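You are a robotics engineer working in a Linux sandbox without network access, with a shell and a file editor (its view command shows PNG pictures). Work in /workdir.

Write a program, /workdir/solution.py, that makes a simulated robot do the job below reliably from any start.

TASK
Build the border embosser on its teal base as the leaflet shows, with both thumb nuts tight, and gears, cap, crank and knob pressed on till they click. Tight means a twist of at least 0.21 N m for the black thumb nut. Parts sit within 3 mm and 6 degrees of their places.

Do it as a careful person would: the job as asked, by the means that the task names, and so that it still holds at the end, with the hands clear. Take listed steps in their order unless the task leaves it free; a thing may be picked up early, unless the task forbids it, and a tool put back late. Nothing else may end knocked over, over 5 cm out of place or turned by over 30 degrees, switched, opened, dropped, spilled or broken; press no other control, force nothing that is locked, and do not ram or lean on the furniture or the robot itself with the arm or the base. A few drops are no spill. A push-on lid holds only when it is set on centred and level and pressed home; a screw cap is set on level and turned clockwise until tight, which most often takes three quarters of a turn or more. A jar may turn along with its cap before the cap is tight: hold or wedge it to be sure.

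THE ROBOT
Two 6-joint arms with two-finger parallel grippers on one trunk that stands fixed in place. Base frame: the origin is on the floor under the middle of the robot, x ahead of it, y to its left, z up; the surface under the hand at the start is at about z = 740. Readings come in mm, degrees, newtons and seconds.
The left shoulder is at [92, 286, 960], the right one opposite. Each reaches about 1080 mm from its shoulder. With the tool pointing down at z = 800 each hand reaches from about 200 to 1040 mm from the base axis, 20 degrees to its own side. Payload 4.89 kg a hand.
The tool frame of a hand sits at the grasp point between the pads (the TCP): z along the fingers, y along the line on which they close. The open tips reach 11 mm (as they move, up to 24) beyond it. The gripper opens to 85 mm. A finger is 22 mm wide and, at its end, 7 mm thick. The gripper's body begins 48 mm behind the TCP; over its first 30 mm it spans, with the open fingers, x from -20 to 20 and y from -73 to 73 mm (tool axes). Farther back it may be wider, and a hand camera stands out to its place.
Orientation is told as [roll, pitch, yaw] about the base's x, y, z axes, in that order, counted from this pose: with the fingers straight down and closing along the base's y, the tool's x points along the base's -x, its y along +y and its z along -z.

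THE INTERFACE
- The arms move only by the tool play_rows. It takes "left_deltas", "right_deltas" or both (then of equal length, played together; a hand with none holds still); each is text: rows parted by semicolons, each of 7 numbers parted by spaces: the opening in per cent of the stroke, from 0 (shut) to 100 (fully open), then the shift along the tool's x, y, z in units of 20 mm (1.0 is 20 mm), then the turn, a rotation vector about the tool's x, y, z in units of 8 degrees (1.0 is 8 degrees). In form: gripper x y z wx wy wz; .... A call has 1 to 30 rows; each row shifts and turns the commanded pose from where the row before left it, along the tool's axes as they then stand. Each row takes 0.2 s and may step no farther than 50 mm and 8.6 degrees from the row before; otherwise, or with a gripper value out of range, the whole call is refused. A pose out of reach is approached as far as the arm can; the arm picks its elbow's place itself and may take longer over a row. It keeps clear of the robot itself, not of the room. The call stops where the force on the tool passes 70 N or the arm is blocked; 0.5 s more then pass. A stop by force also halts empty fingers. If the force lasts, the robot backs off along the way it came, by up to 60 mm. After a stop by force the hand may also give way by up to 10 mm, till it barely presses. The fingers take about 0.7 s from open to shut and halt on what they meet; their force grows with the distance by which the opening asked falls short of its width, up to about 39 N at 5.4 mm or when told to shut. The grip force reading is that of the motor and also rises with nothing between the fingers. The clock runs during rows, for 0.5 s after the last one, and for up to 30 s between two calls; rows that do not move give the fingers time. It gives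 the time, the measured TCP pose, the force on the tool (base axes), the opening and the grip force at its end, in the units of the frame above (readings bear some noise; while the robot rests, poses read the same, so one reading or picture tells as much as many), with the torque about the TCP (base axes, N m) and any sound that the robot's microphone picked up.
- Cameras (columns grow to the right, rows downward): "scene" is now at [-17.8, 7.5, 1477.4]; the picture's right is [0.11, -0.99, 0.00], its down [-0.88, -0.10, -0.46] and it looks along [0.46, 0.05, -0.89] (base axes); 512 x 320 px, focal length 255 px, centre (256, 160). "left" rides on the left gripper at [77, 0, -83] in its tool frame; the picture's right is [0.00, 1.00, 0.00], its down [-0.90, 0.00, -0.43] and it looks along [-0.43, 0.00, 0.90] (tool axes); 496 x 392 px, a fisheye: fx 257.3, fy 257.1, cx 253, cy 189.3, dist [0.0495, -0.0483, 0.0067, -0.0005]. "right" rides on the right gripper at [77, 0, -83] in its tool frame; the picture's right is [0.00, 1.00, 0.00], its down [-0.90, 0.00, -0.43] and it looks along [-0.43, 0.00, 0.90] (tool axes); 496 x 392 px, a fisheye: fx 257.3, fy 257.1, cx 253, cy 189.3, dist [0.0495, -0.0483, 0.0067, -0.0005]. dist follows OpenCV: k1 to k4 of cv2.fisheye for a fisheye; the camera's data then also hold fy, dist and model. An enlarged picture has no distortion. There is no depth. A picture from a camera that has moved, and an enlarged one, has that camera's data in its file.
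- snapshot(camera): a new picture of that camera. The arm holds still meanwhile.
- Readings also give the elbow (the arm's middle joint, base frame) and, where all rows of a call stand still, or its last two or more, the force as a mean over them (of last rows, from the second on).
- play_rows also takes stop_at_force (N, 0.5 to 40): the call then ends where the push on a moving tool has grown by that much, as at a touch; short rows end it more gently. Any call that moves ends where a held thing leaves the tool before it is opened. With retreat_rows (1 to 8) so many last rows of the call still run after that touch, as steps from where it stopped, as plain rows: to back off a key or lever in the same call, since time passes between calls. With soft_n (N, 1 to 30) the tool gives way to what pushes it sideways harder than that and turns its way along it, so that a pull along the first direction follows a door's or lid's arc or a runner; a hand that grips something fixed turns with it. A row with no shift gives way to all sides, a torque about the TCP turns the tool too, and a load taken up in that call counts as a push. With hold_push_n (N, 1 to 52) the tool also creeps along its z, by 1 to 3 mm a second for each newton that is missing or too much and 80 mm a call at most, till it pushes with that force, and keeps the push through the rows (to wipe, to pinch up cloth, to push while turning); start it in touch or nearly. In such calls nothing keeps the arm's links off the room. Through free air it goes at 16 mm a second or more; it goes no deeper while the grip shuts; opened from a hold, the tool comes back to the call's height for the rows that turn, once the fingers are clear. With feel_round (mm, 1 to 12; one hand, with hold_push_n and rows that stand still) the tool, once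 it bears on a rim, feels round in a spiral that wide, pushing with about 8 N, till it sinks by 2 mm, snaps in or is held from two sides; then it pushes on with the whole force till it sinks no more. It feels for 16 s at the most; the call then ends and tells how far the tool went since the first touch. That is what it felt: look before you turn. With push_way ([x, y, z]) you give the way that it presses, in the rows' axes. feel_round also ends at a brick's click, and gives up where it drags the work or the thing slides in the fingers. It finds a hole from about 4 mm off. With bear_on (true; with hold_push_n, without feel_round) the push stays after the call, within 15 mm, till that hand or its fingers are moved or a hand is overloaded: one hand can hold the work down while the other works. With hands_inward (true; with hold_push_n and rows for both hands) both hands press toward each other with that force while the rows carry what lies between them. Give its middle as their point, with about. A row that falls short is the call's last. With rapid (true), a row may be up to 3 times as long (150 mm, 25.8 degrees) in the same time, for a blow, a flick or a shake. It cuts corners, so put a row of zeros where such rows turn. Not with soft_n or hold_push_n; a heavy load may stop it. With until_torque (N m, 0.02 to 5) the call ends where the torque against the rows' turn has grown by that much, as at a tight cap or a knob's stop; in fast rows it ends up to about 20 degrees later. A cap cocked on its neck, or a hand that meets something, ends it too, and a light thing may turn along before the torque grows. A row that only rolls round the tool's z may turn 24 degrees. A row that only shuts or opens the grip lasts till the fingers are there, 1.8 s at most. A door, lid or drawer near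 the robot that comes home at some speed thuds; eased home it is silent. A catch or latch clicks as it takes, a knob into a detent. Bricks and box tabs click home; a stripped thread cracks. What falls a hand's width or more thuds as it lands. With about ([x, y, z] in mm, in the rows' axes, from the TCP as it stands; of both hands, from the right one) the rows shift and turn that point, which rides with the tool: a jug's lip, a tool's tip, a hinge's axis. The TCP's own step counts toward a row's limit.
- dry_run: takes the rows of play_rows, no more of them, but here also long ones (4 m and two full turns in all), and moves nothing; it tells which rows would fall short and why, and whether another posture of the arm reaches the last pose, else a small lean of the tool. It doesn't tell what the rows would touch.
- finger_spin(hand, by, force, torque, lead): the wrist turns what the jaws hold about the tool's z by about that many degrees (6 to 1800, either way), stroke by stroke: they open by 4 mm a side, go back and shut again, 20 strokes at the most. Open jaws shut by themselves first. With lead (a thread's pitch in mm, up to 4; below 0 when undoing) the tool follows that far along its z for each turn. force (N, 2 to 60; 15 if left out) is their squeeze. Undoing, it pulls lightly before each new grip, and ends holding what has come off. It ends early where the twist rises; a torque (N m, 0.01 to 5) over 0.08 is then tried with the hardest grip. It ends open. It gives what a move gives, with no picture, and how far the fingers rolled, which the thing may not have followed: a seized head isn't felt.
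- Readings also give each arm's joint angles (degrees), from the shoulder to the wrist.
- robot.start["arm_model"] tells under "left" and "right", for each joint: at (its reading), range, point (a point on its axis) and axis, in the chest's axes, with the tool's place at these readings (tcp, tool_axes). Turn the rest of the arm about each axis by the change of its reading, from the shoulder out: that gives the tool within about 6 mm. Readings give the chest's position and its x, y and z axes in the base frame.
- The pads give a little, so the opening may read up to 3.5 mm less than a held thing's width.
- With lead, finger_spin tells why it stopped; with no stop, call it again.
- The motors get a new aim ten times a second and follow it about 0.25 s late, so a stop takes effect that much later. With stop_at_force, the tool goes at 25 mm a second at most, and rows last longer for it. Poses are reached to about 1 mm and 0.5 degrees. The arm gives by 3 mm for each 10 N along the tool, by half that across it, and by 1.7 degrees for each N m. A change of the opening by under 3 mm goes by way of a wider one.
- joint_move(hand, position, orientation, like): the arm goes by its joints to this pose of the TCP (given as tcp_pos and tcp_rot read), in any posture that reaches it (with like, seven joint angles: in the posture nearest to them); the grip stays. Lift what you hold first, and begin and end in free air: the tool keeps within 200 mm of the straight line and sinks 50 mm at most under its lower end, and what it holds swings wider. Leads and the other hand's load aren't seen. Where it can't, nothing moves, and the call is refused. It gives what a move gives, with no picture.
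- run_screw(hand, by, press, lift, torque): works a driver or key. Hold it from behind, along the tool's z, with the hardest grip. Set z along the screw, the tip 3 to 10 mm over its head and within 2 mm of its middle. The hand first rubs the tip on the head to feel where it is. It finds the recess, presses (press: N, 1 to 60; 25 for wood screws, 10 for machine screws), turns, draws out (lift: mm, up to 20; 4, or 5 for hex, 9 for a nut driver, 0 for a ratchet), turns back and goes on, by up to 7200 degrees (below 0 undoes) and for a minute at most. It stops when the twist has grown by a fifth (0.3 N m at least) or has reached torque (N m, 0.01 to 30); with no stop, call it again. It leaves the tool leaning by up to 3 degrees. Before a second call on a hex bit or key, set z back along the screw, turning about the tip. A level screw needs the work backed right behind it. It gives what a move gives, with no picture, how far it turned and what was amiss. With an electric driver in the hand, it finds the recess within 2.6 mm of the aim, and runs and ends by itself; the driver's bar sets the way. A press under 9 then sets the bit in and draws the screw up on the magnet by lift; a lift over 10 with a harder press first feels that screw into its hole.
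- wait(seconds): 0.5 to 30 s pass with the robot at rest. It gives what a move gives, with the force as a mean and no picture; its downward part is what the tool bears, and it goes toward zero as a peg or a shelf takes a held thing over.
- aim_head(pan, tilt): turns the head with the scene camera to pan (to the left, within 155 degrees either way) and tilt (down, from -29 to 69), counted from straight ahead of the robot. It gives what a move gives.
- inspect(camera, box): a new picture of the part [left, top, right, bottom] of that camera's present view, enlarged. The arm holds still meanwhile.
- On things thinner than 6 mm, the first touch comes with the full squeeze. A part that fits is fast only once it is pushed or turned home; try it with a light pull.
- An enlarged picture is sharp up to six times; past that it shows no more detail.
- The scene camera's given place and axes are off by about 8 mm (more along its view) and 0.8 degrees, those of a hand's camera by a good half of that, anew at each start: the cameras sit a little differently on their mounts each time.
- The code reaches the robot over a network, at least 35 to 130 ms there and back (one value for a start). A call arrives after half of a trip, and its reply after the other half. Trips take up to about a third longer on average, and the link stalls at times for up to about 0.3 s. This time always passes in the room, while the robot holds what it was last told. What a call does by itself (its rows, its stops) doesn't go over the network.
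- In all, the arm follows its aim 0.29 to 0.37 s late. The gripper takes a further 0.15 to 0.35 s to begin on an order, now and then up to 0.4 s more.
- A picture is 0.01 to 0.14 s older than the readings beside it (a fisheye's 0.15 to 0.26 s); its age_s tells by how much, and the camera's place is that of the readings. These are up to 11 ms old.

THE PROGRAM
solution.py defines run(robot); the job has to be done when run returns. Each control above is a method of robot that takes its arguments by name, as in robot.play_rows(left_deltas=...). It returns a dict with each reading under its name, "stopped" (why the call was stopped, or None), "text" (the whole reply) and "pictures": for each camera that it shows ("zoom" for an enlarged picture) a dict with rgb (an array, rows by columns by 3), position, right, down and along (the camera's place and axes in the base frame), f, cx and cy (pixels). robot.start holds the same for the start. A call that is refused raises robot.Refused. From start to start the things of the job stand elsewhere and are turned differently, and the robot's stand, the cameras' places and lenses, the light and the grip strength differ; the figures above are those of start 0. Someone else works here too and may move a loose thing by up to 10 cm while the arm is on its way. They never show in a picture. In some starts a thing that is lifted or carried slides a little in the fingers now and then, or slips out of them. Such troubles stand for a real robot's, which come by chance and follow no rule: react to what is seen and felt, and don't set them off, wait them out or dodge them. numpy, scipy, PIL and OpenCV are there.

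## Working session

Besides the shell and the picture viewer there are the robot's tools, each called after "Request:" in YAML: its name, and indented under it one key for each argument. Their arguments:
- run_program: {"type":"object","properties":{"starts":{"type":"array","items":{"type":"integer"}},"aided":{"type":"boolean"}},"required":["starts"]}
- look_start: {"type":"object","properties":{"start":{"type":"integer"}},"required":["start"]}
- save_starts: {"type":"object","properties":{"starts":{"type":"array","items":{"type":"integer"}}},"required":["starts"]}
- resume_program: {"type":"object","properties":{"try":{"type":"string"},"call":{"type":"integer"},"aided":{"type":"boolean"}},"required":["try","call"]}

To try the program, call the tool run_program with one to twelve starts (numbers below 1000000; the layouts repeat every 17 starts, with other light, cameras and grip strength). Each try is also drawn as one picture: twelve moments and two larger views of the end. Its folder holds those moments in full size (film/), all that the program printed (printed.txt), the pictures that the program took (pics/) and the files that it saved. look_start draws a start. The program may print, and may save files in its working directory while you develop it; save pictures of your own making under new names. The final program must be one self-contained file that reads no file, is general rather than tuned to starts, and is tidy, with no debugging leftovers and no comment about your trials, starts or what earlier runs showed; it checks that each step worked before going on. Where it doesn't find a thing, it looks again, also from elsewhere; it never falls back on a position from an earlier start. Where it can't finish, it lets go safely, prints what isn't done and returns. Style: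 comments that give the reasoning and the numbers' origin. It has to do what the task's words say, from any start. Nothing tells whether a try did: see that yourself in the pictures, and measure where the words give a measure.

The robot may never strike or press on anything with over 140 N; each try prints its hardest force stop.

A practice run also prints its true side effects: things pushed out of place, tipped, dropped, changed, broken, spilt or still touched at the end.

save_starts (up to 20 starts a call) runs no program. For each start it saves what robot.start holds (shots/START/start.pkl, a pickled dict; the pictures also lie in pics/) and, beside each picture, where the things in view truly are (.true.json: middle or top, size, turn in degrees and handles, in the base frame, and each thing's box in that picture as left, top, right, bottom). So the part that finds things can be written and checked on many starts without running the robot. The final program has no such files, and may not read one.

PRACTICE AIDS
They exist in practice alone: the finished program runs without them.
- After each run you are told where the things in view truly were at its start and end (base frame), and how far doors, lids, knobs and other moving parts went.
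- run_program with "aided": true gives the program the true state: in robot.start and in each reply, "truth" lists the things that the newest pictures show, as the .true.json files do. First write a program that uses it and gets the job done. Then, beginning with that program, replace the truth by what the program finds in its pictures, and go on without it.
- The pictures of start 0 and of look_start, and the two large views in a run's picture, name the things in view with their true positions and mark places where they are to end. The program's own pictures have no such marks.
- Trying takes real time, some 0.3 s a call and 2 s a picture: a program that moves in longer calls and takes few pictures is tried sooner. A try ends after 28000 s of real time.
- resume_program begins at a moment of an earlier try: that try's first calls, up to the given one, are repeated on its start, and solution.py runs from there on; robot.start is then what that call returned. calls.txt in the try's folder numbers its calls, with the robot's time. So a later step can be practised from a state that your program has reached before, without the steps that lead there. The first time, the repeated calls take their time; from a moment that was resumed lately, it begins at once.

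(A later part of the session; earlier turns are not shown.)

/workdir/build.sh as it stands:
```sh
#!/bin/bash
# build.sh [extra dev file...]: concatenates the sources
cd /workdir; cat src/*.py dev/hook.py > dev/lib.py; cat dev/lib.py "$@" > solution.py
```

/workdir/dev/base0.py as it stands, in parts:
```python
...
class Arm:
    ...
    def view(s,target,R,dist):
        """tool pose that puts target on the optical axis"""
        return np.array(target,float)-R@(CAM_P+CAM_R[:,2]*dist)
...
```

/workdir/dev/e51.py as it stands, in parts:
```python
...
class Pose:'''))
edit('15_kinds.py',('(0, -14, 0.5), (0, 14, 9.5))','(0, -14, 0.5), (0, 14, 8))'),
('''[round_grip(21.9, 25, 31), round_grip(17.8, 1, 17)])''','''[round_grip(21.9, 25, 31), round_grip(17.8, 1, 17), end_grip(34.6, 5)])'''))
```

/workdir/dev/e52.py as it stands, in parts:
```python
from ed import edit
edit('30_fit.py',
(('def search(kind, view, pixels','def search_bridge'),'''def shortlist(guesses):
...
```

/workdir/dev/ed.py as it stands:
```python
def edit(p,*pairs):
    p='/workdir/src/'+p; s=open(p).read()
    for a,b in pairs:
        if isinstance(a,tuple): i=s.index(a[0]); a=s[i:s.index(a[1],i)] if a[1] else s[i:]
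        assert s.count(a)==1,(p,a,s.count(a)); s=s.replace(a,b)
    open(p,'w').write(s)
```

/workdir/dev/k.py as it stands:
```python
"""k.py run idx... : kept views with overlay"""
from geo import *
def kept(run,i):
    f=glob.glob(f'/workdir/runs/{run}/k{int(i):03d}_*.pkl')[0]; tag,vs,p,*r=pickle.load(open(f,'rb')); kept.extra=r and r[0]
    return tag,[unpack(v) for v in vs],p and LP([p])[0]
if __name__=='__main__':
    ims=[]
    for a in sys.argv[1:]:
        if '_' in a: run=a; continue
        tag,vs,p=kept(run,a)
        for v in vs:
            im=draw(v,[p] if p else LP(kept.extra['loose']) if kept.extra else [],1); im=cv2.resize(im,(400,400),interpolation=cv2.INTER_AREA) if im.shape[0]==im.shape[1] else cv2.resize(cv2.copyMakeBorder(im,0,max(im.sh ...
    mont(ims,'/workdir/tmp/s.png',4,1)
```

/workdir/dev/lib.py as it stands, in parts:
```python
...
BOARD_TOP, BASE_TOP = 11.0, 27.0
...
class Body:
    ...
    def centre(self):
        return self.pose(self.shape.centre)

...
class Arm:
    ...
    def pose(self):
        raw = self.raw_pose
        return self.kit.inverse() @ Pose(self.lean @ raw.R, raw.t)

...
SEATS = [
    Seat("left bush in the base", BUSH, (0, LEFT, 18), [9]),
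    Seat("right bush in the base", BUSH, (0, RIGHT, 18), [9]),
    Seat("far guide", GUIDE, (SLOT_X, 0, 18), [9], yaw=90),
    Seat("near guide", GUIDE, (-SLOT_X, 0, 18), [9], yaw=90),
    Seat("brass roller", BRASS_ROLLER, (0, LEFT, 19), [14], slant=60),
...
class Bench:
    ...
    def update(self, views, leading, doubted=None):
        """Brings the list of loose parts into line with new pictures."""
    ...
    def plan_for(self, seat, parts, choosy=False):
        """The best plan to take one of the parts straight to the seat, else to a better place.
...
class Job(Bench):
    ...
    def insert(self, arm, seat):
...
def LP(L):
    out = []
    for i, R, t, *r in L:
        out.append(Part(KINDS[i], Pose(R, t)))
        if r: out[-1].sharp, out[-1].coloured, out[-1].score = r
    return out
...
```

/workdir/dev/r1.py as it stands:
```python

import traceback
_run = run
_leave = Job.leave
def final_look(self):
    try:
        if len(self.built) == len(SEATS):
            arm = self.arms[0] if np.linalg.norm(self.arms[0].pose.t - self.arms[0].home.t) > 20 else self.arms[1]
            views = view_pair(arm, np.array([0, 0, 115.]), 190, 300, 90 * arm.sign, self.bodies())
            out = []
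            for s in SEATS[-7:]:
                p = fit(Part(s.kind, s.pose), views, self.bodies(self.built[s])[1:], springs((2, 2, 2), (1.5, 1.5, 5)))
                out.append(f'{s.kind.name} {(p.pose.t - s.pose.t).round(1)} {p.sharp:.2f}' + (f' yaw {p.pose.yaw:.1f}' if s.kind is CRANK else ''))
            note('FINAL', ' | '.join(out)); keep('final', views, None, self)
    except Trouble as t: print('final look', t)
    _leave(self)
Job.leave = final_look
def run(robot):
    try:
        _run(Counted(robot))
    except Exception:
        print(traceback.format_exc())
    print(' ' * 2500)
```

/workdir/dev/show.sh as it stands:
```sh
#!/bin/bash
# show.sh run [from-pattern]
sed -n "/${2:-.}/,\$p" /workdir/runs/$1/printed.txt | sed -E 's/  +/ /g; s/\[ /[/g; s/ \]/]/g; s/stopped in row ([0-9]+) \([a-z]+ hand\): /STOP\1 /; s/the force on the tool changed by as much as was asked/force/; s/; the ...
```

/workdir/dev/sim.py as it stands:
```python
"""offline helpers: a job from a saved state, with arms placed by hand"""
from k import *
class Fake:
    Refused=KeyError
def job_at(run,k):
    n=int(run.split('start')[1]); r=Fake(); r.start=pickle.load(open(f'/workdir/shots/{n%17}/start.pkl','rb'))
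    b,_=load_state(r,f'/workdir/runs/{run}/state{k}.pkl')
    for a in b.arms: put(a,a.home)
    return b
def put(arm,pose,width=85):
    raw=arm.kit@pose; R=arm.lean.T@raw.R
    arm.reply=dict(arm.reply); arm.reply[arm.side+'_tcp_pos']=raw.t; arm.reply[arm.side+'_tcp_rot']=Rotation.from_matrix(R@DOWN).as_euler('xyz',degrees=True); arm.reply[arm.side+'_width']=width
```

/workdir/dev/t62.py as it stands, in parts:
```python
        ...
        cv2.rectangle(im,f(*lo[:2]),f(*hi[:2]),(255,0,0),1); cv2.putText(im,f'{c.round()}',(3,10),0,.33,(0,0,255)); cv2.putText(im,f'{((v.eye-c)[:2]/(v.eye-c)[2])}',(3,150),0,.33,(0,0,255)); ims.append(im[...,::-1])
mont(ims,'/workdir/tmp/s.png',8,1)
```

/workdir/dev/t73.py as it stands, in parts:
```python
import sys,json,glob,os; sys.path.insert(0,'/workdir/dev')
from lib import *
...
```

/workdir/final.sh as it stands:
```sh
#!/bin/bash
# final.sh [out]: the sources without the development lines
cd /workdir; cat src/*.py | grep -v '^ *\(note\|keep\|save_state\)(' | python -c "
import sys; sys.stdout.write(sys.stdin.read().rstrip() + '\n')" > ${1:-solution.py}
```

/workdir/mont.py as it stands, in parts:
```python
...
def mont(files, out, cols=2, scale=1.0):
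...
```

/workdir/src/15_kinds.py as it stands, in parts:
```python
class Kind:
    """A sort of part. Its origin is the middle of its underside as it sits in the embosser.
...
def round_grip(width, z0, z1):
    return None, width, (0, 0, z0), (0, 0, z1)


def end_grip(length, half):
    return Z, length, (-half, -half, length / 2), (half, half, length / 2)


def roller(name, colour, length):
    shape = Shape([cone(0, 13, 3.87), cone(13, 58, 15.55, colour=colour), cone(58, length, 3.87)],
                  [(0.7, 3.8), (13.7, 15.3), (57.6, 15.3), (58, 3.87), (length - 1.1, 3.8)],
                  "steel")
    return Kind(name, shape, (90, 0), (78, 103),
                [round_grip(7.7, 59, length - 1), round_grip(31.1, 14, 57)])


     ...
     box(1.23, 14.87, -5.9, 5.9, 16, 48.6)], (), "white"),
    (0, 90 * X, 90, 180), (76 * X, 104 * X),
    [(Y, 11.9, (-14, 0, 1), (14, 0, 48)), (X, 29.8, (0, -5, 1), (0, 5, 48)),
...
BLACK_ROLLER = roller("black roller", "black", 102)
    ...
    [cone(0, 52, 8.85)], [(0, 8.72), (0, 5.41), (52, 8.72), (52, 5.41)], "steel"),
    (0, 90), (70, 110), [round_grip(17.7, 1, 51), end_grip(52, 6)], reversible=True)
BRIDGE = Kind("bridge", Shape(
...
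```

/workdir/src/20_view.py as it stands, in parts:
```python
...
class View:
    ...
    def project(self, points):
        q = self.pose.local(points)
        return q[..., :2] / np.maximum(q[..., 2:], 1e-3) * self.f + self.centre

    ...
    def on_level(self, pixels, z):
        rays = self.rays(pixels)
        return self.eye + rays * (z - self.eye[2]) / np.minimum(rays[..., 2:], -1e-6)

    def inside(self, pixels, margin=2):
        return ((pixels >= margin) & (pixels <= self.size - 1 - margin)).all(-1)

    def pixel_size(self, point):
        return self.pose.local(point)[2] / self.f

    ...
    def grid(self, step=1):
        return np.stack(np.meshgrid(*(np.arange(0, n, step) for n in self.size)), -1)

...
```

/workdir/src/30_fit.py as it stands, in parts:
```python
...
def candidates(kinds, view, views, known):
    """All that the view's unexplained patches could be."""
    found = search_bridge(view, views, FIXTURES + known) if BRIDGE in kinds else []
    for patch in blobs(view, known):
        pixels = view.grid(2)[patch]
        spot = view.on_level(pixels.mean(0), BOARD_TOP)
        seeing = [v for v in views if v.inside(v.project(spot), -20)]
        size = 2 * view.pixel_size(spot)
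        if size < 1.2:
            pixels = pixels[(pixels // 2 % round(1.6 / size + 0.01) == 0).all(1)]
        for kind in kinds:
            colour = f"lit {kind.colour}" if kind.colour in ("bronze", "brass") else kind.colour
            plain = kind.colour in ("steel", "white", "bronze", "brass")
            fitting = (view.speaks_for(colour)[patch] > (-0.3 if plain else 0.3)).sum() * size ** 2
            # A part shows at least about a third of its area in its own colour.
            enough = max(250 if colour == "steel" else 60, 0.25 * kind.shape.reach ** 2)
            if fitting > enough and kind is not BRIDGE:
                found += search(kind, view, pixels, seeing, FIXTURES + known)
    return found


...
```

```bash
cd /workdir && export OMP_NUM_THREADS=1 && (cd /workdir && python3 dev/t15.py 17 19 22 24 26 29 32 > tmp/t15_a0.txt 2>&1 &  python3 dev/t15.py 18 20 23 25 28 31 33 > tmp/t15_b0.txt 2>&1; wait) ; cat tmp/t15_?0.txt | cut -c1-260
cat > tmp/e.py <<'EOF'
import sys; sys.path.insert(0,'/workdir/dev')
from ed import edit
edit('15_kinds.py',
('''    return Kind(name, shape, (90, 0), (78, 103),
''','''    return Kind(name, shape, (90, 0), (25, 45, 62, 78, 103, 120, 140),
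'''),
('''    (0, 90), (70, 110), [round_grip(17.7, 1, 51), end_grip(52, 6)], reversible=True)''',
'''    (0, 90), (45, 70, 110, 135), [round_grip(17.7, 1, 51), end_grip(52, 6)], reversible=True)'''),
('''(76 * X, 104 * X),''','''(50 * X, 76 * X, 104 * X, 130 * X),'''))
edit('30_fit.py',
('''        pixels = view.grid(2)[patch]
        spot = view.on_level(pixels.mean(0), BOARD_TOP)
        seeing = [v for v in views if v.inside(v.project(spot), -20)]
        size = 2 * view.pixel_size(spot)
''','''        spot = view.on_level(view.grid(2)[patch].mean(0), BOARD_TOP)
        seeing = [v for v in views if v.inside(v.project(spot), -20)]
        size = 2 * view.pixel_size(spot)
        # The middle of a part that leans on the leaflet may show against the print.
        beyond = (ndimage.distance_transform_edt(~patch) * size < 20) & ~view.over_table
        pixels = view.grid(2)[patch | beyond]
'''))
EOF
python3 tmp/e.py && ./build.sh dev/r1.py && cat > dev/t74.py <<'EOF'
from sim import *
run=sys.argv[1]; b=job_at(run,int(sys.argv[2]))
for k in sys.argv[3:]:
    tag,vs,_=kept(run,k); e=kept.extra; t0=time.process_time()
    b.loose=[p for p in LP(e['loose']) if p.kind is not BLACK_ROLLER]
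    import lib; lib.keep=lambda *a,**k:None
    b.update(vs,[vs[i] for i in e['leading']])
    print(k,'%.0fs'%(time.process_time()-t0),len(b.loose),[(p.centre.round(1),round(p.pose.tilt),round(float(p.sharp),2),round(float(p.coloured),2),round(float(p.distinct),2)) for p in b.loose if p.kind is BLACK_ROLLER],flush=True)
    for p in b.loose:
        if p.kind is BLACK_ROLLER and k=='43':
            t0=time.process_time(); plan=b.plan_for(SEATS[5],[p],True)
            print(plan and (plan.arm.side,plan.direct,plan.grasp.width,plan.grasp.slant,plan.cost,(plan.start@plan.grasp.tool).axis),time.process_time()-t0)
EOF
cd dev && python3 t74.py 031_start145 5 34 38 43 44 45 52 53 54
```

```text
17 17 65s ['crank t5 s183 0.68 1.00 0.80'] EXTRA ['cap t0 s51 0.83 0.99 0.86 [-219.  101.    6.]'] ['bush e1.9 tilt 0/10 s109 0.84 0.94']
19 17 47s ['crank t20 s161 0.70 1.00 0.50'] EXTRA [] ['bush e0.9 tilt 7/0 s121 0.88 0.93']
22 17 48s ['crank t90 s174 0.66 0.99 0.73'] EXTRA [] []
24 17 70s ['crank t17 s133 0.63 1.00 0.73'] EXTRA [] []
26 17 66s ['crank t20 s87 0.58 0.99 0.54'] EXTRA [] []
29 17 61s ['crank t20 s129 0.59 1.00 0.71'] EXTRA [] []
32 17 75s ['crank t20 s176 0.70 0.99 0.89'] EXTRA ['bush t0 s118 0.84 0.90 0.86 [-214.  -49.    8.]'] []
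18 17 62s ['crank t10 s114 0.69 1.00 0.74'] EXTRA [] []
20 17 56s ['crank t5 s177 0.68 1.00 0.73'] EXTRA [] ['bush e1.4 tilt 8/0 s115 0.83 0.97']
23 17 77s ['crank t32 s166 0.66 1.00 0.53'] EXTRA [] []
25 17 64s ['crank t0 s189 0.57 1.00 0.89'] EXTRA [] []
28 17 65s ['crank t20 s134 0.60 0.99 0.75'] EXTRA [] []
31 17 65s ['crank t6 s122 0.63 0.99 0.77'] EXTRA [] []
33 17 70s ['crank t90 s221 0.69 1.00 0.88'] EXTRA [] []
34 3s 13 [(array([121.8,  75.8,  40.5]), 39, 0.72, 0.98, 0.29)]
38 16s 13 [(array([121.3,  76.2,  42.1]), 38, 0.85, 0.97, 0.49)]
43 3s 13 [(array([121.7,  76.4,  41.5]), 39, 0.78, 0.98, 0.33)]
('right', True, 7.7, 45, np.float64(2.4967354735766936), array([ 0.11, -0.01, -0.99])) 3.5292716570000024
44 3s 13 [(array([121.4,  75.9,  42.6]), 38, 0.79, 0.98, 0.32)]
45 3s 13 [(array([121.3,  76. ,  41.5]), 38, 0.86, 0.99, 0.37)]
52 5s 13 [(array([121.4,  76. ,  41.7]), 39, 0.77, 0.98, 0.31)]
53 3s 13 [(array([121.5,  76.1,  41.4]), 38, 0.85, 0.99, 0.32)]
54 2s 13 [(array([121.7,  76.1,  41.4]), 39, 0.78, 0.99, 0.35)]
```

```bash
cd /workdir && export OMP_NUM_THREADS=1 && (python3 dev/t15.py 17 19 22 24 26 29 32 > tmp/t15_a1.txt 2>&1 &  python3 dev/t15.py 18 20 23 25 28 31 33 > tmp/t15_b1.txt 2>&1; wait) ; cat tmp/t15_?1.txt | cut -c1-260
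```

```text
17 17 65s ['crank t5 s183 0.68 1.00 0.80'] EXTRA ['cap t0 s51 0.83 0.99 0.86 [-219.  101.    6.]'] ['bush e1.9 tilt 0/10 s109 0.84 0.94']
19 17 66s ['crank t20 s161 0.70 1.00 0.50'] EXTRA [] []
22 17 58s ['crank t90 s174 0.66 0.99 0.73'] EXTRA [] []
24 17 70s ['crank t17 s133 0.63 1.00 0.73'] EXTRA [] []
26 17 56s ['crank t20 s87 0.58 0.99 0.54'] EXTRA [] ['spacer e1.4 tilt 73/66 s127 0.71 1.00']
29 17 41s ['crank t20 s129 0.59 1.00 0.71'] EXTRA [] []
32 17 52s ['crank t20 s176 0.70 0.99 0.89'] EXTRA ['bush t0 s118 0.84 0.89 0.86 [-214.  -49.    8.]'] []
18 17 66s ['crank t10 s114 0.69 1.00 0.74'] EXTRA [] []
20 17 77s ['crank t5 s177 0.68 1.00 0.73'] EXTRA [] ['bush e1.4 tilt 8/0 s115 0.83 0.97']
23 17 79s ['crank t32 s166 0.66 1.00 0.53'] EXTRA [] []
25 17 64s ['crank t0 s189 0.57 1.00 0.89'] EXTRA [] []
28 17 49s ['crank t20 s134 0.60 0.99 0.75'] EXTRA [] []
31 17 46s ['crank t6 s122 0.63 0.99 0.77'] EXTRA [] []
33 17 48s ['crank t90 s221 0.69 1.00 0.88'] EXTRA [] []
```

View /workdir/shots/1012/pics/000_left.png

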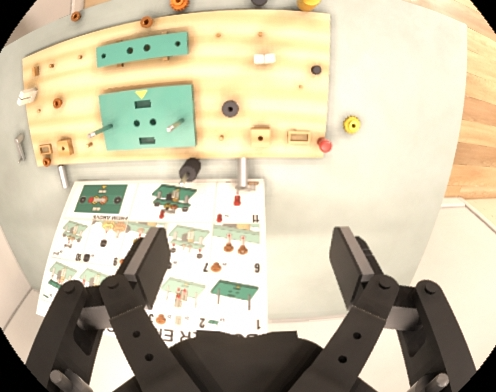

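```bash
cd /workdir && ./build.sh dev/r1.py && ./final.sh tmp/final.py && awk 'length>100' tmp/final.py | wc -l && grep -c "beyond = " solution.py; cat dev/sum.sh
```

```text
0
1
#!/bin/bash
# sum.sh NNN : the notable lines of every start of a run
F='^ *[0-9]* k[0-9]* \(down\|gate\|hover\|gripped\|===\|plan\|examined\|in hand \[\|seated\|in seat\|pressed [0-9]\|calib\|spun\|sighted\|set down\|felt\|aside\|\[.heard: snap\|survey\|look round\|wiggled\|heard: snap False\|heard: thud\)'
for d in /workdir/runs/$1_*; do b=$(basename $d); echo "#### $b"; /workdir/dev/show.sh $b . ${2:-170} | grep -v "$F" | head -${3:-30}; done
```

Request:
run_program:
  starts: [145,146,1008,1012,1020,148,149,150]

```text
start 145: the program ran to its end; ended at 1723 s after 878 calls; force stops 0; side effects: none; picture: runs/035_start145/film.png
truly, at the start (base frame, mm): bronze bush middle [297.0, -167.0, 747.0], turned 30.0 degrees; bronze bush middle [590.0, -290.0, 758.0], turned 176.0 degrees; bronze bush middle [350.0, -6.0, 758.0], turned 6.0 degrees; bronze bush middle [467.0, -221.0, 758.0], turned 146.0 degrees; brass pattern roller middle [328.0, 258.0, 795.0], turned 66.0 degrees; black pressure roller middle [614.0, 59.0, 791.0], turned 80.0 degrees; white strip guide middle [430.0, 188.0, 775.0], turned 94.0 degrees; spacer tube middle [627.0, 151.0, 758.0], turned -141.0 degrees; white strip guide middle [435.0, -301.0, 775.0], turned -42.0 degrees; spacer tube middle [631.0, -260.0, 749.0], turned 88.0 degrees; teal bridge plate middle [397.0, -20.0, 764.0], turned -90.0 degrees; black thumb nut middle [321.0, 182.0, 749.0], turned 12.0 degrees; black thumb nut middle [511.0, 133.0, 760.0], turned -121.0 degrees; orange gear middle [317.0, 48.0, 748.0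], turned -125.0 degrees; yellow gear middle [538.0, 351.0, 748.0], turned -106.0 degrees; black spindle cap middle [444.0, 276.0, 757.0], turned 100.0 degrees
truly, at the end (base frame, mm): bronze bush middle [526.0, -4.0, 765.0], turned 46.0 degrees; bronze bush middle [526.0, -4.0, 827.0], turned -148.0 degrees; bronze bush middle [526.0, -36.0, 827.0], turned 31.0 degrees; bronze bush middle [526.0, -36.0, 765.0], turned -134.0 degrees; brass pattern roller middle [526.0, -3.0, 814.0], turned 35.0 degrees; black pressure roller middle [526.0, -36.0, 810.0], turned 20.0 degrees; white strip guide middle [559.0, -20.0, 782.0], turned 90.0 degrees; spacer tube middle [527.0, -90.0, 793.0], turned 5.0 degrees; white strip guide middle [493.0, -20.0, 782.0], turned 90.0 degrees; spacer tube middle [527.0, 50.0, 793.0], turned 70.0 degrees; teal bridge plate middle [527.0, -19.0, 824.0], turned -90.0 degrees; black thumb nut middle [526.0, -90.0, 838.0], turned -70.0 degrees; black thumb nut middle [526.0, 50.0, 838.0], turned -164.0 degrees; orange gear middle [526.0, -3.0, 844.0], turned -152.0 degrees; yellow gear middle [526.0, -36.0, 844.0], turned 162.0 degrees; black spindle cap middle [526.0, -36.0, 858.0], turned 70.0 degrees

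start 146: the program ran to its end; ended at 1989 s after 1010 calls; force stops 0; side effects: none; picture: runs/035_start146/film.png
truly, at the start (base frame, mm): bronze bush middle [578.0, 353.0, 747.0], turned -115.0 degrees; bronze bush middle [546.0, 50.0, 747.0], turned -2.0 degrees; bronze bush middle [545.0, 277.0, 747.0], turned -106.0 degrees; bronze bush middle [583.0, -242.0, 748.0], turned -144.0 degrees; brass pattern roller middle [673.0, 210.0, 806.0], turned -141.0 degrees; black pressure roller middle [667.0, -161.0, 802.0], turned -60.0 degrees; white strip guide middle [809.0, 197.0, 775.0], turned 179.0 degrees; spacer tube middle [565.0, 321.0, 749.0], turned 80.0 degrees; white strip guide middle [808.0, -310.0, 764.0], turned -127.0 degrees; spacer tube middle [565.0, -93.0, 749.0], turned 85.0 degrees; teal bridge plate middle [647.0, 30.0, 764.0], turned -90.0 degrees; black thumb nut middle [573.0, -4.0, 749.0], turned -48.0 degrees; black thumb nut middle [869.0, -112.0, 754.0], turned -90.0 degrees; orange gear middle [703.0, -268.0, 759.0], turned -6.0 degrees; yellow gear middle [747.0, 337.0, 759.0], turned 72.0 degrees; black spindle cap middle [679.0, 424.0, 746.0], turned 54.0 degrees
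truly, at the end (base frame, mm): bronze bush middle [777.0, 46.0, 827.0], turned -129.0 degrees; bronze bush middle [777.0, 14.0, 765.0], turned 55.0 degrees; bronze bush middle [777.0, 46.0, 765.0], turned -135.0 degrees; bronze bush middle [777.0, 14.0, 827.0], turned -106.0 degrees; brass pattern roller middle [777.0, 47.0, 814.0], turned -141.0 degrees; black pressure roller middle [777.0, 14.0, 810.0], turned -2.0 degrees; white strip guide middle [744.0, 30.0, 782.0], turned 90.0 degrees; spacer tube middle [777.0, -40.0, 793.0], turned 128.0 degrees; white strip guide middle [810.0, 30.0, 782.0], turned -90.0 degrees; spacer tube middle [777.0, 100.0, 793.0], turned 177.0 degrees; teal bridge plate middle [777.0, 30.0, 824.0], turned -90.0 degrees; black thumb nut middle [777.0, 100.0, 838.0], turned -75.0 degrees; black thumb nut middle [777.0, -40.0, 838.0], turned -142.0 degrees; orange gear middle [777.0, 47.0, 844.0], turned 24.0 degrees; yellow gear middle [777.0, 14.0, 844.0], turned -101.0 degrees; black spindle cap middle [777.0, 14.0, 858.0], turned 8.0 degrees

start 1008: the program ran to its end; ended at 1936 s after 1014 calls; force stops 0; side effects: none; picture: runs/035_start1008/film.png
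truly, at the start (base frame, mm): bronze bush middle [193.0, -52.0, 747.0], turned 119.0 degrees; bronze bush middle [513.0, -62.0, 747.0], turned 131.0 degrees; bronze bush middle [193.0, 141.0, 747.0], turned -175.0 degrees; bronze bush middle [440.0, -181.0, 758.0], turned 12.0 degrees; brass pattern roller middle [379.0, 326.0, 795.0], turned -84.0 degrees; black pressure roller middle [407.0, -299.0, 766.0], turned -22.0 degrees; white strip guide middle [430.0, 237.0, 775.0], turned -112.0 degrees; spacer tube middle [474.0, 335.0, 749.0], turned 7.0 degrees; white strip guide middle [513.0, -182.0, 764.0], turned 85.0 degrees; spacer tube middle [248.0, 53.0, 777.0], turned 12.0 degrees; teal bridge plate middle [297.0, -20.0, 764.0], turned -90.0 degrees; black thumb nut middle [482.0, 153.0, 760.0], turned 169.0 degrees; black thumb nut middle [210.0, -282.0, 749.0], turned -127.0 degrees; orange gear middle [388.0, -194.0, 759.0], turned -151.0 degrees; yellow gear middle [396.0, 119.0, 759.0], turned -159.0 degrees; black spindle cap middle [483.0, 220.0, 757.0], turned -105.0 degrees
truly, at the end (base frame, mm): bronze bush middle [427.0, -5.0, 827.0], turned 91.0 degrees; bronze bush middle [427.0, -36.0, 827.0], turned 98.0 degrees; bronze bush middle [427.0, -36.0, 765.0], turned 93.0 degrees; bronze bush middle [427.0, -5.0, 765.0], turned -18.0 degrees; brass pattern roller middle [427.0, -5.0, 814.0], turned -126.0 degrees; black pressure roller middle [427.0, -36.0, 810.0], turned 172.0 degrees; white strip guide middle [394.0, -21.0, 782.0], turned -90.0 degrees; spacer tube middle [426.0, -91.0, 793.0], turned -33.0 degrees; white strip guide middle [460.0, -20.0, 782.0], turned 90.0 degrees; spacer tube middle [427.0, 49.0, 793.0], turned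 27.0 degrees; teal bridge plate middle [427.0, -21.0, 824.0], turned -90.0 degrees; black thumb nut middle [427.0, 50.0, 838.0], turned 143.0 degrees; black thumb nut middle [426.0, -90.0, 838.0], turned 48.0 degrees; orange gear middle [427.0, -5.0, 844.0], turned -122.0 degrees; yellow gear middle [427.0, -36.0, 844.0], turned 154.0 degrees; black spindle cap middle [427.0, -36.0, 858.0], turned -76.0 degrees

start 1012: the program ran to its end; ended at 1700 s after 926 calls; force stops 0; side effects: none; picture: runs/035_start1012/film.png
truly, at the start (base frame, mm): bronze bush middle [297.0, -167.0, 747.0], turned 30.0 degrees; bronze bush middle [590.0, -290.0, 758.0], turned 176.0 degrees; bronze bush middle [350.0, -6.0, 758.0], turned 6.0 degrees; bronze bush middle [467.0, -221.0, 758.0], turned 146.0 degrees; brass pattern roller middle [328.0, 258.0, 795.0], turned 66.0 degrees; black pressure roller middle [614.0, 59.0, 791.0], turned 80.0 degrees; white strip guide middle [430.0, 188.0, 775.0], turned 94.0 degrees; spacer tube middle [627.0, 151.0, 758.0], turned -141.0 degrees; white strip guide middle [435.0, -301.0, 775.0], turned -42.0 degrees; spacer tube middle [631.0, -260.0, 749.0], turned 88.0 degrees; teal bridge plate middle [397.0, -20.0, 764.0], turned -90.0 degrees; black thumb nut middle [321.0, 182.0, 749.0], turned 12.0 degrees; black thumb nut middle [511.0, 133.0, 760.0], turned -121.0 degrees; orange gear middle [317.0, 48.0, 748.0], turned -125.0 degrees; yellow gear middle [538.0, 351.0, 748.0], turned -106.0 degrees; black spindle cap middle [444.0, 276.0, 757.0], turned 100.0 degrees
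truly, at the end (base frame, mm): bronze bush middle [526.0, -3.0, 765.0], turned 44.0 degrees; bronze bush middle [526.0, -4.0, 827.0], turned -155.0 degrees; bronze bush middle [527.0, -36.0, 765.0], turned 83.0 degrees; bronze bush middle [527.0, -36.0, 827.0], turned -170.0 degrees; brass pattern roller middle [526.0, -3.0, 814.0], turned 33.0 degrees; black pressure roller middle [527.0, -36.0, 810.0], turned 4.0 degrees; white strip guide middle [494.0, -20.0, 782.0], turned 90.0 degrees; spacer tube middle [527.0, 51.0, 793.0], turned -177.0 degrees; white strip guide middle [560.0, -19.0, 782.0], turned -90.0 degrees; spacer tube middle [527.0, -89.0, 793.0], turned 148.0 degrees; teal bridge plate middle [527.0, -20.0, 824.0], turned -90.0 degrees; black thumb nut middle [527.0, -90.0, 838.0], turned -68.0 degrees; black thumb nut middle [527.0, 50.0, 838.0], turned -171.0 degrees; orange gear middle [526.0, -3.0, 844.0], turned -156.0 degrees; yellow gear middle [527.0, -36.0, 844.0], turned 147.0 degrees; black spindle cap middle [527.0, -36.0, 858.0], turned 54.0 degrees

start 1020: the program ran to its end; ended at 913 s after 570 calls; force stops 0; side effects: none; picture: runs/035_start1020/film.png
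truly, at the start (base frame, mm): bronze bush middle [507.0, 404.0, 748.0], turned 169.0 degrees; bronze bush middle [251.0, -59.0, 758.0], turned -64.0 degrees; bronze bush middle [211.0, 59.0, 747.0], turned -14.0 degrees; bronze bush middle [197.0, -159.0, 747.0], turned -167.0 degrees; brass pattern roller middle [366.0, 415.0, 795.0], turned -118.0 degrees; black pressure roller middle [531.0, 166.0, 755.0], turned 4.0 degrees; white strip guide middle [436.0, 450.0, 764.0], turned -95.0 degrees; spacer tube middle [516.0, 295.0, 766.0], turned -156.0 degrees; white strip guide middle [397.0, -75.0, 775.0], turned 91.0 degrees; spacer tube middle [251.0, 47.0, 777.0], turned -71.0 degrees; teal bridge plate middle [297.0, 80.0, 764.0], turned -90.0 degrees; black thumb nut middle [206.0, 345.0, 749.0], turned -80.0 degrees; black thumb nut middle [514.0, -99.0, 754.0], turned 76.0 degrees; orange gear middle [428.0, -225.0, 759.0], turned -94.0 degrees; yellow gear middle [258.0, 232.0, 759.0], turned 15.0 degrees; black spindle cap middle [208.0, 182.0, 746.0], turned 63.0 degrees
truly, at the end (base frame, mm): bronze bush middle [427.0, 96.0, 765.0], turned 100.0 degrees; bronze bush middle [427.0, 64.0, 765.0], turned -11.0 degrees; bronze bush middle [211.0, 59.0, 747.0], turned -14.0 degrees; bronze bush middle [197.0, -159.0, 747.0], turned -167.0 degrees; brass pattern roller middle [366.0, 415.0, 795.0], turned -118.0 degrees; black pressure roller middle [531.0, 166.0, 755.0], turned 4.0 degrees; white strip guide middle [460.0, 80.0, 782.0], turned -90.0 degrees; spacer tube middle [516.0, 295.0, 766.0], turned -156.0 degrees; white strip guide middle [397.0, -75.0, 775.0], turned 91.0 degrees; spacer tube middle [251.0, 47.0, 777.0], turned -71.0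 degrees; teal bridge plate middle [297.0, 80.0, 764.0], turned -90.0 degrees; black thumb nut middle [206.0, 345.0, 749.0], turned -80.0 degrees; black thumb nut middle [514.0, -99.0, 754.0], turned 76.0 degrees; orange gear middle [428.0, -225.0, 759.0], turned -94.0 degrees; yellow gear middle [258.0, 232.0, 759.0], turned 15.0 degrees; black spindle cap middle [208.0, 182.0, 746.0], turned 63.0 degrees

start 148: the program ran to its end; ended at 1763 s after 883 calls; force stops 0; side effects: none; picture: runs/035_start148/film.png
truly, at the start (base frame, mm): bronze bush middle [425.0, 198.0, 758.0], turned -165.0 degrees; bronze bush middle [201.0, 122.0, 747.0], turned -18.0 degrees; bronze bush middle [369.0, 237.0, 758.0], turned -14.0 degrees; bronze bush middle [446.0, -271.0, 747.0], turned 155.0 degrees; brass pattern roller middle [289.0, 266.0, 806.0], turned -140.0 degrees; black pressure roller middle [341.0, -67.0, 802.0], turned -10.0 degrees; white strip guide middle [210.0, 250.0, 764.0], turned 9.0 degrees; spacer tube middle [517.0, 281.0, 766.0], turned -13.0 degrees; white strip guide middle [496.0, -29.0, 775.0], turned 4.0 degrees; spacer tube middle [409.0, -187.0, 777.0], turned -68.0 degrees; teal bridge plate middle [297.0, 80.0, 764.0], turned -90.0 degrees; black thumb nut middle [405.0, 363.0, 760.0], turned 159.0 degrees; black thumb nut middle [346.0, -257.0, 754.0], turned 5.0 degrees; orange gear middle [221.0, -62.0, 748.0], turned 137.0 degrees; yellow gear middle [553.0, 393.0, 748.0], turned 27.0 degrees; black spindle cap middle [335.0, 394.0, 757.0], turned -91.0 degrees
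truly, at the end (base frame, mm): bronze bush middle [427.0, 96.0, 827.0], turned -101.0 degrees; bronze bush middle [427.0, 96.0, 765.0], turned -76.0 degrees; brass pattern roller middle [427.0, 96.0, 814.0], turned -170.0 degrees; black pressure roller middle [427.0, 64.0, 810.0], turned 54.0 degrees; white strip guide middle [394.0, 81.0, 782.0], turned 90.0 degrees; spacer tube middle [428.0, 10.0, 793.0], turned -41.0 degrees; white strip guide middle [460.0, 81.0, 782.0], turned 90.0 degrees; spacer tube middle [427.0, 150.0, 793.0], turned -31.0 degrees; teal bridge plate middle [427.0, 80.0, 824.0], turned -90.0 degrees; black thumb nut middle [427.0, 150.0, 838.0], turned 65.0 degrees; black thumb nut middle [427.0, 10.0, 838.0], turned -131.0 degrees; orange gear middle [427.0, 96.0, 844.0], turned 177.0 degrees; yellow gear middle [427.0, 64.0, 844.0], turned -74.0 degrees; black spindle cap middle [427.0, 64.0, 858.0], turned -103.0 degrees; silver crank middle [427.0, 72.0, 872.0], turned -90.0 degrees; red crank knob middle [427.0, 45.0, 894.0], turned 151.0 degrees

start 149: the program ran to its end; ended at 1668 s after 822 calls; force stops 0; side effects: none; picture: runs/035_start149/film.png
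truly, at the start (base frame, mm): bronze bush middle [258.0, -230.0, 758.0], turned -165.0 degrees; bronze bush middle [311.0, -203.0, 758.0], turned -147.0 degrees; bronze bush middle [239.0, 321.0, 747.0], turned 119.0 degrees; bronze bush middle [489.0, -220.0, 758.0], turned -142.0 degrees; brass pattern roller middle [387.0, 331.0, 795.0], turned 118.0 degrees; black pressure roller middle [401.0, -370.0, 791.0], turned 147.0 degrees; white strip guide middle [344.0, 260.0, 775.0], turned 66.0 degrees; spacer tube middle [482.0, 310.0, 766.0], turned 20.0 degrees; white strip guide middle [449.0, -180.0, 775.0], turned -165.0 degrees; spacer tube middle [500.0, 120.0, 777.0], turned 151.0 degrees; teal bridge plate middle [297.0, -20.0, 764.0], turned -90.0 degrees; black thumb nut middle [557.0, 225.0, 749.0], turned 164.0 degrees; black thumb nut middle [231.0, 118.0, 751.0], turned -4.0 degrees; orange gear middle [211.0, -112.0, 748.0], turned -37.0 degrees; yellow gear middle [212.0, 23.0, 748.0], turned -14.0 degrees; black spindle cap middle [291.0, 158.0, 757.0], turned 73.0 degrees
truly, at the end (base frame, mm): bronze bush middle [427.0, -36.0, 765.0], turned 132.0 degrees; bronze bush middle [427.0, -4.0, 765.0], turned -116.0 degrees; bronze bush middle [427.0, -4.0, 827.0], turned 80.0 degrees; bronze bush middle [428.0, -36.0, 827.0], turned -90.0 degrees; brass pattern roller middle [427.0, -3.0, 814.0], turned 73.0 degrees; black pressure roller middle [428.0, -36.0, 810.0], turned -124.0 degrees; white strip guide middle [394.0, -20.0, 782.0], turned 90.0 degrees; spacer tube middle [426.0, 50.0, 793.0], turned -25.0 degrees; white strip guide middle [460.0, -20.0, 782.0], turned -90.0 degrees; spacer tube middle [427.0, -89.0, 793.0], turned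 121.0 degrees; teal bridge plate middle [427.0, -20.0, 824.0], turned -90.0 degrees; black thumb nut middle [427.0, 50.0, 838.0], turned 137.0 degrees; black thumb nut middle [427.0, -90.0, 838.0], turned -108.0 degrees; orange gear middle [427.0, -4.0, 844.0], turned -24.0 degrees; yellow gear middle [428.0, -36.0, 844.0], turned -75.0 degrees; black spindle cap middle [428.0, -36.0, 858.0], turned 101.0 degrees

start 150: the program ran to its end; ended at 1722 s after 885 calls; force stops 0; side effects: none; picture: runs/035_start150/film.png
truly, at the start (base frame, mm): bronze bush middle [312.0, -37.0, 747.0], turned -167.0 degrees; bronze bush middle [344.0, 36.0, 758.0], turned 40.0 degrees; bronze bush middle [610.0, 324.0, 747.0], turned 56.0 degrees; bronze bush middle [312.0, -130.0, 747.0], turned 12.0 degrees; brass pattern roller middle [308.0, 137.0, 795.0], turned 169.0 degrees; black pressure roller middle [502.0, -238.0, 802.0], turned -170.0 degrees; white strip guide middle [456.0, 288.0, 775.0], turned 115.0 degrees; spacer tube middle [404.0, 287.0, 777.0], turned -64.0 degrees; white strip guide middle [621.0, -190.0, 764.0], turned -100.0 degrees; spacer tube middle [614.0, -259.0, 766.0], turned 167.0 degrees; teal bridge plate middle [397.0, -20.0, 764.0], turned -90.0 degrees; black thumb nut middle [315.0, 286.0, 749.0], turned 30.0 degrees; black thumb nut middle [530.0, -176.0, 760.0], turned 136.0 degrees; orange gear middle [613.0, -124.0, 755.0], turned -164.0 degrees; yellow gear middle [480.0, 342.0, 748.0], turned 132.0 degrees; black spindle cap middle [426.0, 173.0, 757.0], turned -116.0 degrees
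truly, at the end (base frame, mm): bronze bush middle [527.0, -36.0, 765.0], turned 132.0 degrees; bronze bush middle [527.0, -4.0, 827.0], turned 44.0 degrees; bronze bush middle [527.0, -4.0, 765.0], turned -38.0 degrees; bronze bush middle [528.0, -36.0, 827.0], turned -116.0 degrees; brass pattern roller middle [527.0, -4.0, 814.0], turned 170.0 degrees; black pressure roller middle [527.0, -36.0, 810.0], turned -93.0 degrees; white strip guide middle [494.0, -20.0, 782.0], turned 90.0 degrees; spacer tube middle [526.0, 50.0, 793.0], turned -108.0 degrees; white strip guide middle [560.0, -20.0, 782.0], turned -90.0 degrees; spacer tube middle [527.0, -90.0, 793.0], turned -149.0 degrees; teal bridge plate middle [527.0, -20.0, 824.0], turned -90.0 degrees; black thumb nut middle [527.0, -90.0, 838.0], turned -35.0 degrees; black thumb nut middle [527.0, 50.0, 838.0], turned 33.0 degrees; orange gear middle [527.0, -4.0, 844.0], turned -132.0 degrees; yellow gear middle [527.0, -36.0, 844.0], turned 32.0 degrees; black spindle cap middle [527.0, -36.0, 858.0], turned -116.0 degrees
```

```bash
cd /workdir && dev/sum.sh 035 190 14; dev/show.sh 035_start1020 . 220 | tail -70
```

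```text
#### 035_start1008
 707 k29 in hand SLID [0.28 -0.03 -2.06] 0.6 0.91 0.49 7.4
 771 k33 in hand SLID [-1.43 -0.34 1.57] 1.52 0.85 0.99 7.7
right thumb nut: the thumb nut has left the grip
 STOP 624 play_rows {} STOP1 the held thing left the tool (rebased)
right thumb nut: the right hand did not get there: STOP1 the held thing left the tool (rebased)
 1745 k91 marks 124 127
 1745 k91 base [0.15 0.19 -0.] 0.21
 1750 k93 fallen []
 2518 k125 in hand SLID [1.35 -0.27 -0.81] 9.64 0.73 0.97 66.7
 STOP 886 play_rows {} STOP8 the held thing left the tool (rebased)
crank: the right hand did not get there: STOP8 the held thing left the tool (rebased)
 2544 k127 marks 128 130
 2544 k127 base [-0.21 -0.5 -0.] -0.04
 2549 k129 fallen []
#### 035_start1012
 495 k11 in hand hidden
 818 k38 in hand SLID [2.05 -0.97 12.34] 12.46 0.8 0.93 17.9
 824 k39 in hand SLID [-8.94 0.01 7.54] -25.61 0.52 0.89 17.9
yellow gear: the fingers missed the yellow gear
 2209 k103 marks 122 126
 2209 k103 base [-0.18 0.15 -0.] -0.02
 2215 k105 fallen []
 STOP 757 play_rows {} STOP7 the held thing left the tool (rebased)
yellow gear: the left hand did not get there: STOP7 the held thing left the tool (rebased)
 2260 k109 marks 126 127
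 2260 k109 base [-0.29 -0.03 -0.] -0.06
 2266 k111 fallen []
 2540 k129 crank off [0.99 -0.52 0.11]
 2554 k129 FINAL thumb nut [-0.5 -0.1 0.1] 0.81 | thumb nut [-0.7 0.1 -0.] 0.86 | orange gear [-0.9 0.2 0.1] 0.81 | yellow gear [0.1 -0.3 -0.2] 0.77 | cap [0.3 -0.3 -0.8] 0.89 | crank [-0.9 
#### 035_start1020
 527 k11 in hand hidden
near guide: no guide is to be seen
 1005 k26 marks 207 215
 1005 k26 base [0.02 0.08 -0.] 0.0
 1031 k29 fallen []
near guide: no guide is to be seen
Stopped: the near guide could not be put in.
 1454 k39 Traceback (most recent call last):
 File "solution.py", line 2779, in run
 step()
 ~~~~^^
 File "solution.py", line 2764, in work
 self.see_through(seat)
 ~~~~~~~~~~~~~~~~^^^^^^
#### 035_start145
 531 k11 in hand hidden
 579 k15 in hand SLID [-0.03 0.68 3.33] 0.14 0.92 0.94 30.0
 858 k39 in hand SLID [-2.86 -0.24 1.82] -15.05 0.82 0.83 17.9
 867 k40 in hand SLID [4.41 0.57 -3.49] 23.98 0.84 0.81 17.7
 876 k41 in hand SLID [-4.92 -0.52 13.18] 0.11 0.81 0.84 17.7
 STOP 525 play_rows {} STOP8 the held thing left the tool (rebased)
left bush in the bridge: the right hand did not get there: STOP8 the held thing left the tool (rebased)
 1339 k75 marks 126 127
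 1339 k75 base [0.16 -0.11 -0.] -0.01
 1347 k77 fallen []
 2587 k123 crank off [0.19 -1.27 0.06]
 2602 k123 FINAL thumb nut [-0.4 -1.1 0.1] 0.84 | thumb nut [-0.8 -0.3 -0.3] 0.84 | orange gear [-0.8 0.3 -0.3] 0.85 | yellow gear [-0.9 -0.7 -0.] 0.80 | cap [-0.6 -0.8 -1.2] 0.85 | crank [-
The embosser is built.
#### 035_start146
 STOP 344 play_rows {} STOP13 the held thing left the tool (rebased)
left spacer: the right hand did not get there: STOP13 the held thing left the tool (rebased)
 915 k45 marks 176 189
 915 k45 base [-0.04 0.21 0.] 0.03
 921 k47 fallen []
 STOP 767 play_rows {} STOP14 the held thing left the tool (rebased)
yellow gear: the left hand did not get there: STOP14 the held thing left the tool (rebased)
 2365 k111 marks 122 128
 2365 k111 base [0.03 -0.12 -0.] -0.03
 2373 k113 fallen []
 STOP 810 play_rows {} STOP19 the held thing left the tool (rebased)
yellow gear: the right hand did not get there: STOP19 the held thing left the tool (rebased)
 2422 k117 marks 122 129
 2422 k117 base [0. -0.3 -0.] -0.03
#### 035_start148
 2609 k123 crank off [-0.26 -1.3 -0.14]
 2628 k123 FINAL thumb nut [-0.2 0. 0.3] 0.85 | thumb nut [-0.1 0.5 -0.4] 0.85 | orange gear [-0.4 0.7 -0.1] 0.86 | yellow gear [-0.2 0.7 -0.9] 0.72 | cap [0.1 0.4 -1.1] 0.92 | crank [-0.4 0
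The embosser is built.
#### 035_start149
left bush in the bridge: the fingers missed the bush
 1110 k62 marks 126 127
 1110 k62 base [0.29 -0.01 -0.] 0.05
 1119 k64 fallen []
 2339 k117 crank off [0.72 1.24 0.66]
 2354 k117 FINAL thumb nut [-0.3 0.4 -0.6] 0.85 | thumb nut [-0.1 0.4 -0.4] 0.82 | orange gear [0.2 0.8 -0.7] 0.79 | yellow gear [0.4 0.3 -1.1] 0.61 | cap [0.8 0.6 -0.9] 0.83 | crank [0.4 0.
The embosser is built.
#### 035_start150
 2455 k118 in hand SLID [4.23 0.17 1.41] 20.46 0.95 0.92 21.0
 2518 k125 crank off [0.06 0.2 0.69]
 2532 k125 FINAL thumb nut [-0.5 -0.1 -0.1] 0.84 | thumb nut [-0.2 0.1 0.1] 0.87 | orange gear [-0.5 0.2 -0.] 0.83 | yellow gear [-0.2 -0.6 -0.6] 0.74 | cap [0.3 -0.2 -0.4] 0.90 | crank [-0.
The embosser is built.
 25 k0 calibrated left 7 [0.16 0.15 0.18 0.15 0.17 0.11 0.15] [427.05 80.13 740.] [-0. -0.13 0.01] [-3.18 -4.61 -1.48 -0.52 0.71 -0.31]
 65 k0 calibrated right 7 [0.21 0.25 0.21 0.23 0.2 0.17 0.17] [427.11 80.19 739.78] [-0.01 -0.17 -0.09] [-3.85 1.37 4.47 -0.01 -0.19 0.23]
 414 k1 survey [('black roller', 1), ('brass roller', 1), ('bridge', 1), ('bush', 4), ('cap', 1), ('crank', 1), ('guide', 1), ('knob', 1), ('orange gear', 1), ('spacer', 2), ('thumb nut', 2), ('yellow gear', 1)]
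 414 k1 === step 0 left bush in the base after call 96
 438 k2 examined bush [81.76 324.51 7.51] 0 [('bush', array([-1.18, -0.4 , 1.27]), 10, 0.95, 0.86)]
 438 k2 plan left True 20.8 0 9.5 5 2.52
 442 k2 hover [-0. 0.1 0.02] 0.9
 448 k3 gripped 20.8 20.1 36.8 [1.09 0.39 -0.05] [0.4 -0.7 0.6]
 455 k3 in hand [0.28 0.38 0.13] 0.03 0.94 0.95 20.1
 464 k4 in hand [0.03 0.44 0.] -0.02 0.96 0.42 20.1
 467 k5 gate 9 [-0.19 -0.19 0.59] [0.4 -0.7 -0.1]
 477 k5 in hand [0.1 0.12 0.06] -0.0 0.95 0.29 20.1
 477 k6 seated? [-0.55 -0.33 0.42] 0.21
 484 k6 in seat [-0.31 -0.14 0.26] 0.51 0.97 0.77 107.66
 484 k7 === step 1 right bush in the base after call 127
 495 k8 examined bush [-175.76 -138.9 18.49] 0 [('bush', array([-0.21, -0.32, 0.06]), 0, 0.88, 0.86)]
 495 k8 plan right True 20.8 0 9.5 5 2.41
 500 k8 hover [-0.2 0.03 0.03] 0.92
 508 k9 gripped 20.8 21.0 36.7 [-0.15 -0.09 0.49] [-0.3 -0.1 -0.7]
 512 k9 in hand [0.21 0.17 0.16] 0.01 0.91 0.97 21.0
 518 k10 in hand [-0.28 0.19 -0.22] -0.05 0.85 0.73 21.0
 520 k11 gate 9 [0.4 0.02 -0.96] [0.7 -0.4 -0.3]
 527 k11 in hand hidden
 527 k11 seated? [-0.32 -0.22 0.54] 0.07
 532 k11 in seat [-0.34 -0.16 0.72] 0.36 0.96 0.77 108.8
 532 k12 === step 2 far guide after call 159
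 550 k13 examined guide [8.98 369.64 24.27] 0 [('guide', array([1.03, -0.05, 0.8]), 2, 0.73, 0.97)]
 551 k13 plan left True 29.8 0 19.64 5 0.95
 555 k13 hover [-0.6 0.49 0.05] 0.83
 559 k14 gripped 29.8 30.1 35.9 [0.97 0.26 -0.69] [0.6 0.1 1.]
 563 k14 in hand [0.11 -0.07 0.32] 0.37 0.77 0.94 30.1
 571 k15 in hand [-0.26 0.06 -0.04] 0.15 0.85 0.96 30.1
 574 k16 gate 9 [-0.54 0.25 0.56] [0.2 1. -0.2]
 584 k16 in hand [-0.11 0.28 0.35] -0.16 0.84 0.95 30.1
 584 k17 seated? [0.25 -0.02 0.11] 0.2
 592 k17 in seat [0.47 0.73 0.16] 0.91 0.86 0.95 230.34
 592 k18 === step 3 near guide after call 192
 608 k19 examined crank [-57.39 -338.84 20.29] 7 [('crank', array([-0.88, -0.98, -1.9]), 5, 0.61, 0.99)]
near guide: no guide is to be seen
 968 k25 look round [-12.3 -175.09 281.42]
 1005 k26 marks 207 215
 1005 k26 base [0.02 0.08 -0.] 0.0
 1011 k27 in seat [-0.54 1.33 -7.82] 3.0 0.4 0.0 -92.2
 1031 k29 fallen []
 1047 k30 examined crank [-154.65 -55.11 24.63] 2 []
 1060 k31 examined crank [-154.65 -55.11 24.63] 2 []
 1060 k31 look round [-154.65 -55.11 24.63]
 1093 k33 examined crank [-57.79 -339.88 17.36] 5 [('crank', array([-0.58, 0.08, 0.13]), 4, 0.61, 0.99)]
near guide: no guide is to be seen
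Stopped: the near guide could not be put in.
 1454 k39 Traceback (most recent call last):
 File "solution.py", line 2779, in run
 step()
 ~~~~^^
 File "solution.py", line 2764, in work
 self.see_through(seat)
 ~~~~~~~~~~~~~~~~^^^^^^
 File "solution.py", line 2756, in see_through
 raise Trouble(f"the {seat.name} could not be put in")
<run_path>.Trouble: the near guide could not be put in
Not done: near guide, brass roller, black roller, left spacer, right spacer, bridge, left bush in the bridge, right bush in the bridge, left thumb nut, right thumb nut, orange gear, yellow gear, cap, crank, knob.
```

```bash
cd /workdir/dev && export OMP_NUM_THREADS=1 && grep -c "embosser is built" ../runs/035_*/printed.txt; cat > t75.py <<'EOF'
from sim import *
run='035_start1020'; ims=[]; c=np.array([-30,-155,35.])
for k in (1,20,21,22,23,24,25):
    tag,vs,_=kept(run,k)
    for i,v in enumerate(vs):
        px=v.project(c)
        if v.inside(px,25):
            s=int(60/v.pixel_size(c)); im=cv2.getRectSubPix(v.rgb,(2*s,2*s),tuple(map(float,px)))
            im=cv2.resize(im,(300,300)); cv2.putText(im,f'{k}/{i} {v.side}',(3,12),0,.45,(255,0,0)); ims.append(im)
            print(k,i,v.side,v.gain)
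mont(ims,'/workdir/tmp/s.png',4,1)
EOF
python3 t75.py
```

```text
../runs/035_start1008/printed.txt:1
../runs/035_start1012/printed.txt:1
../runs/035_start1020/printed.txt:0
../runs/035_start145/printed.txt:1
../runs/035_start146/printed.txt:1
../runs/035_start148/printed.txt:1
../runs/035_start149/printed.txt:1
../runs/035_start150/printed.txt:1
1 8 right [0.77 0.68 0.71]
1 9 right [0.77 0.68 0.71]
1 10 right [0.77 0.68 0.71]
1 11 right [0.77 0.68 0.71]
21 0 right [0.77 0.68 0.71]
21 1 right [0.77 0.68 0.71]
21 2 right [0.77 0.68 0.71]
21 3 right [0.77 0.68 0.71]
25 0 right [0.77 0.68 0.71]
25 1 right [0.77 0.68 0.71]
25 2 right [0.77 0.68 0.71]
25 3 right [0.77 0.68 0.71]
```

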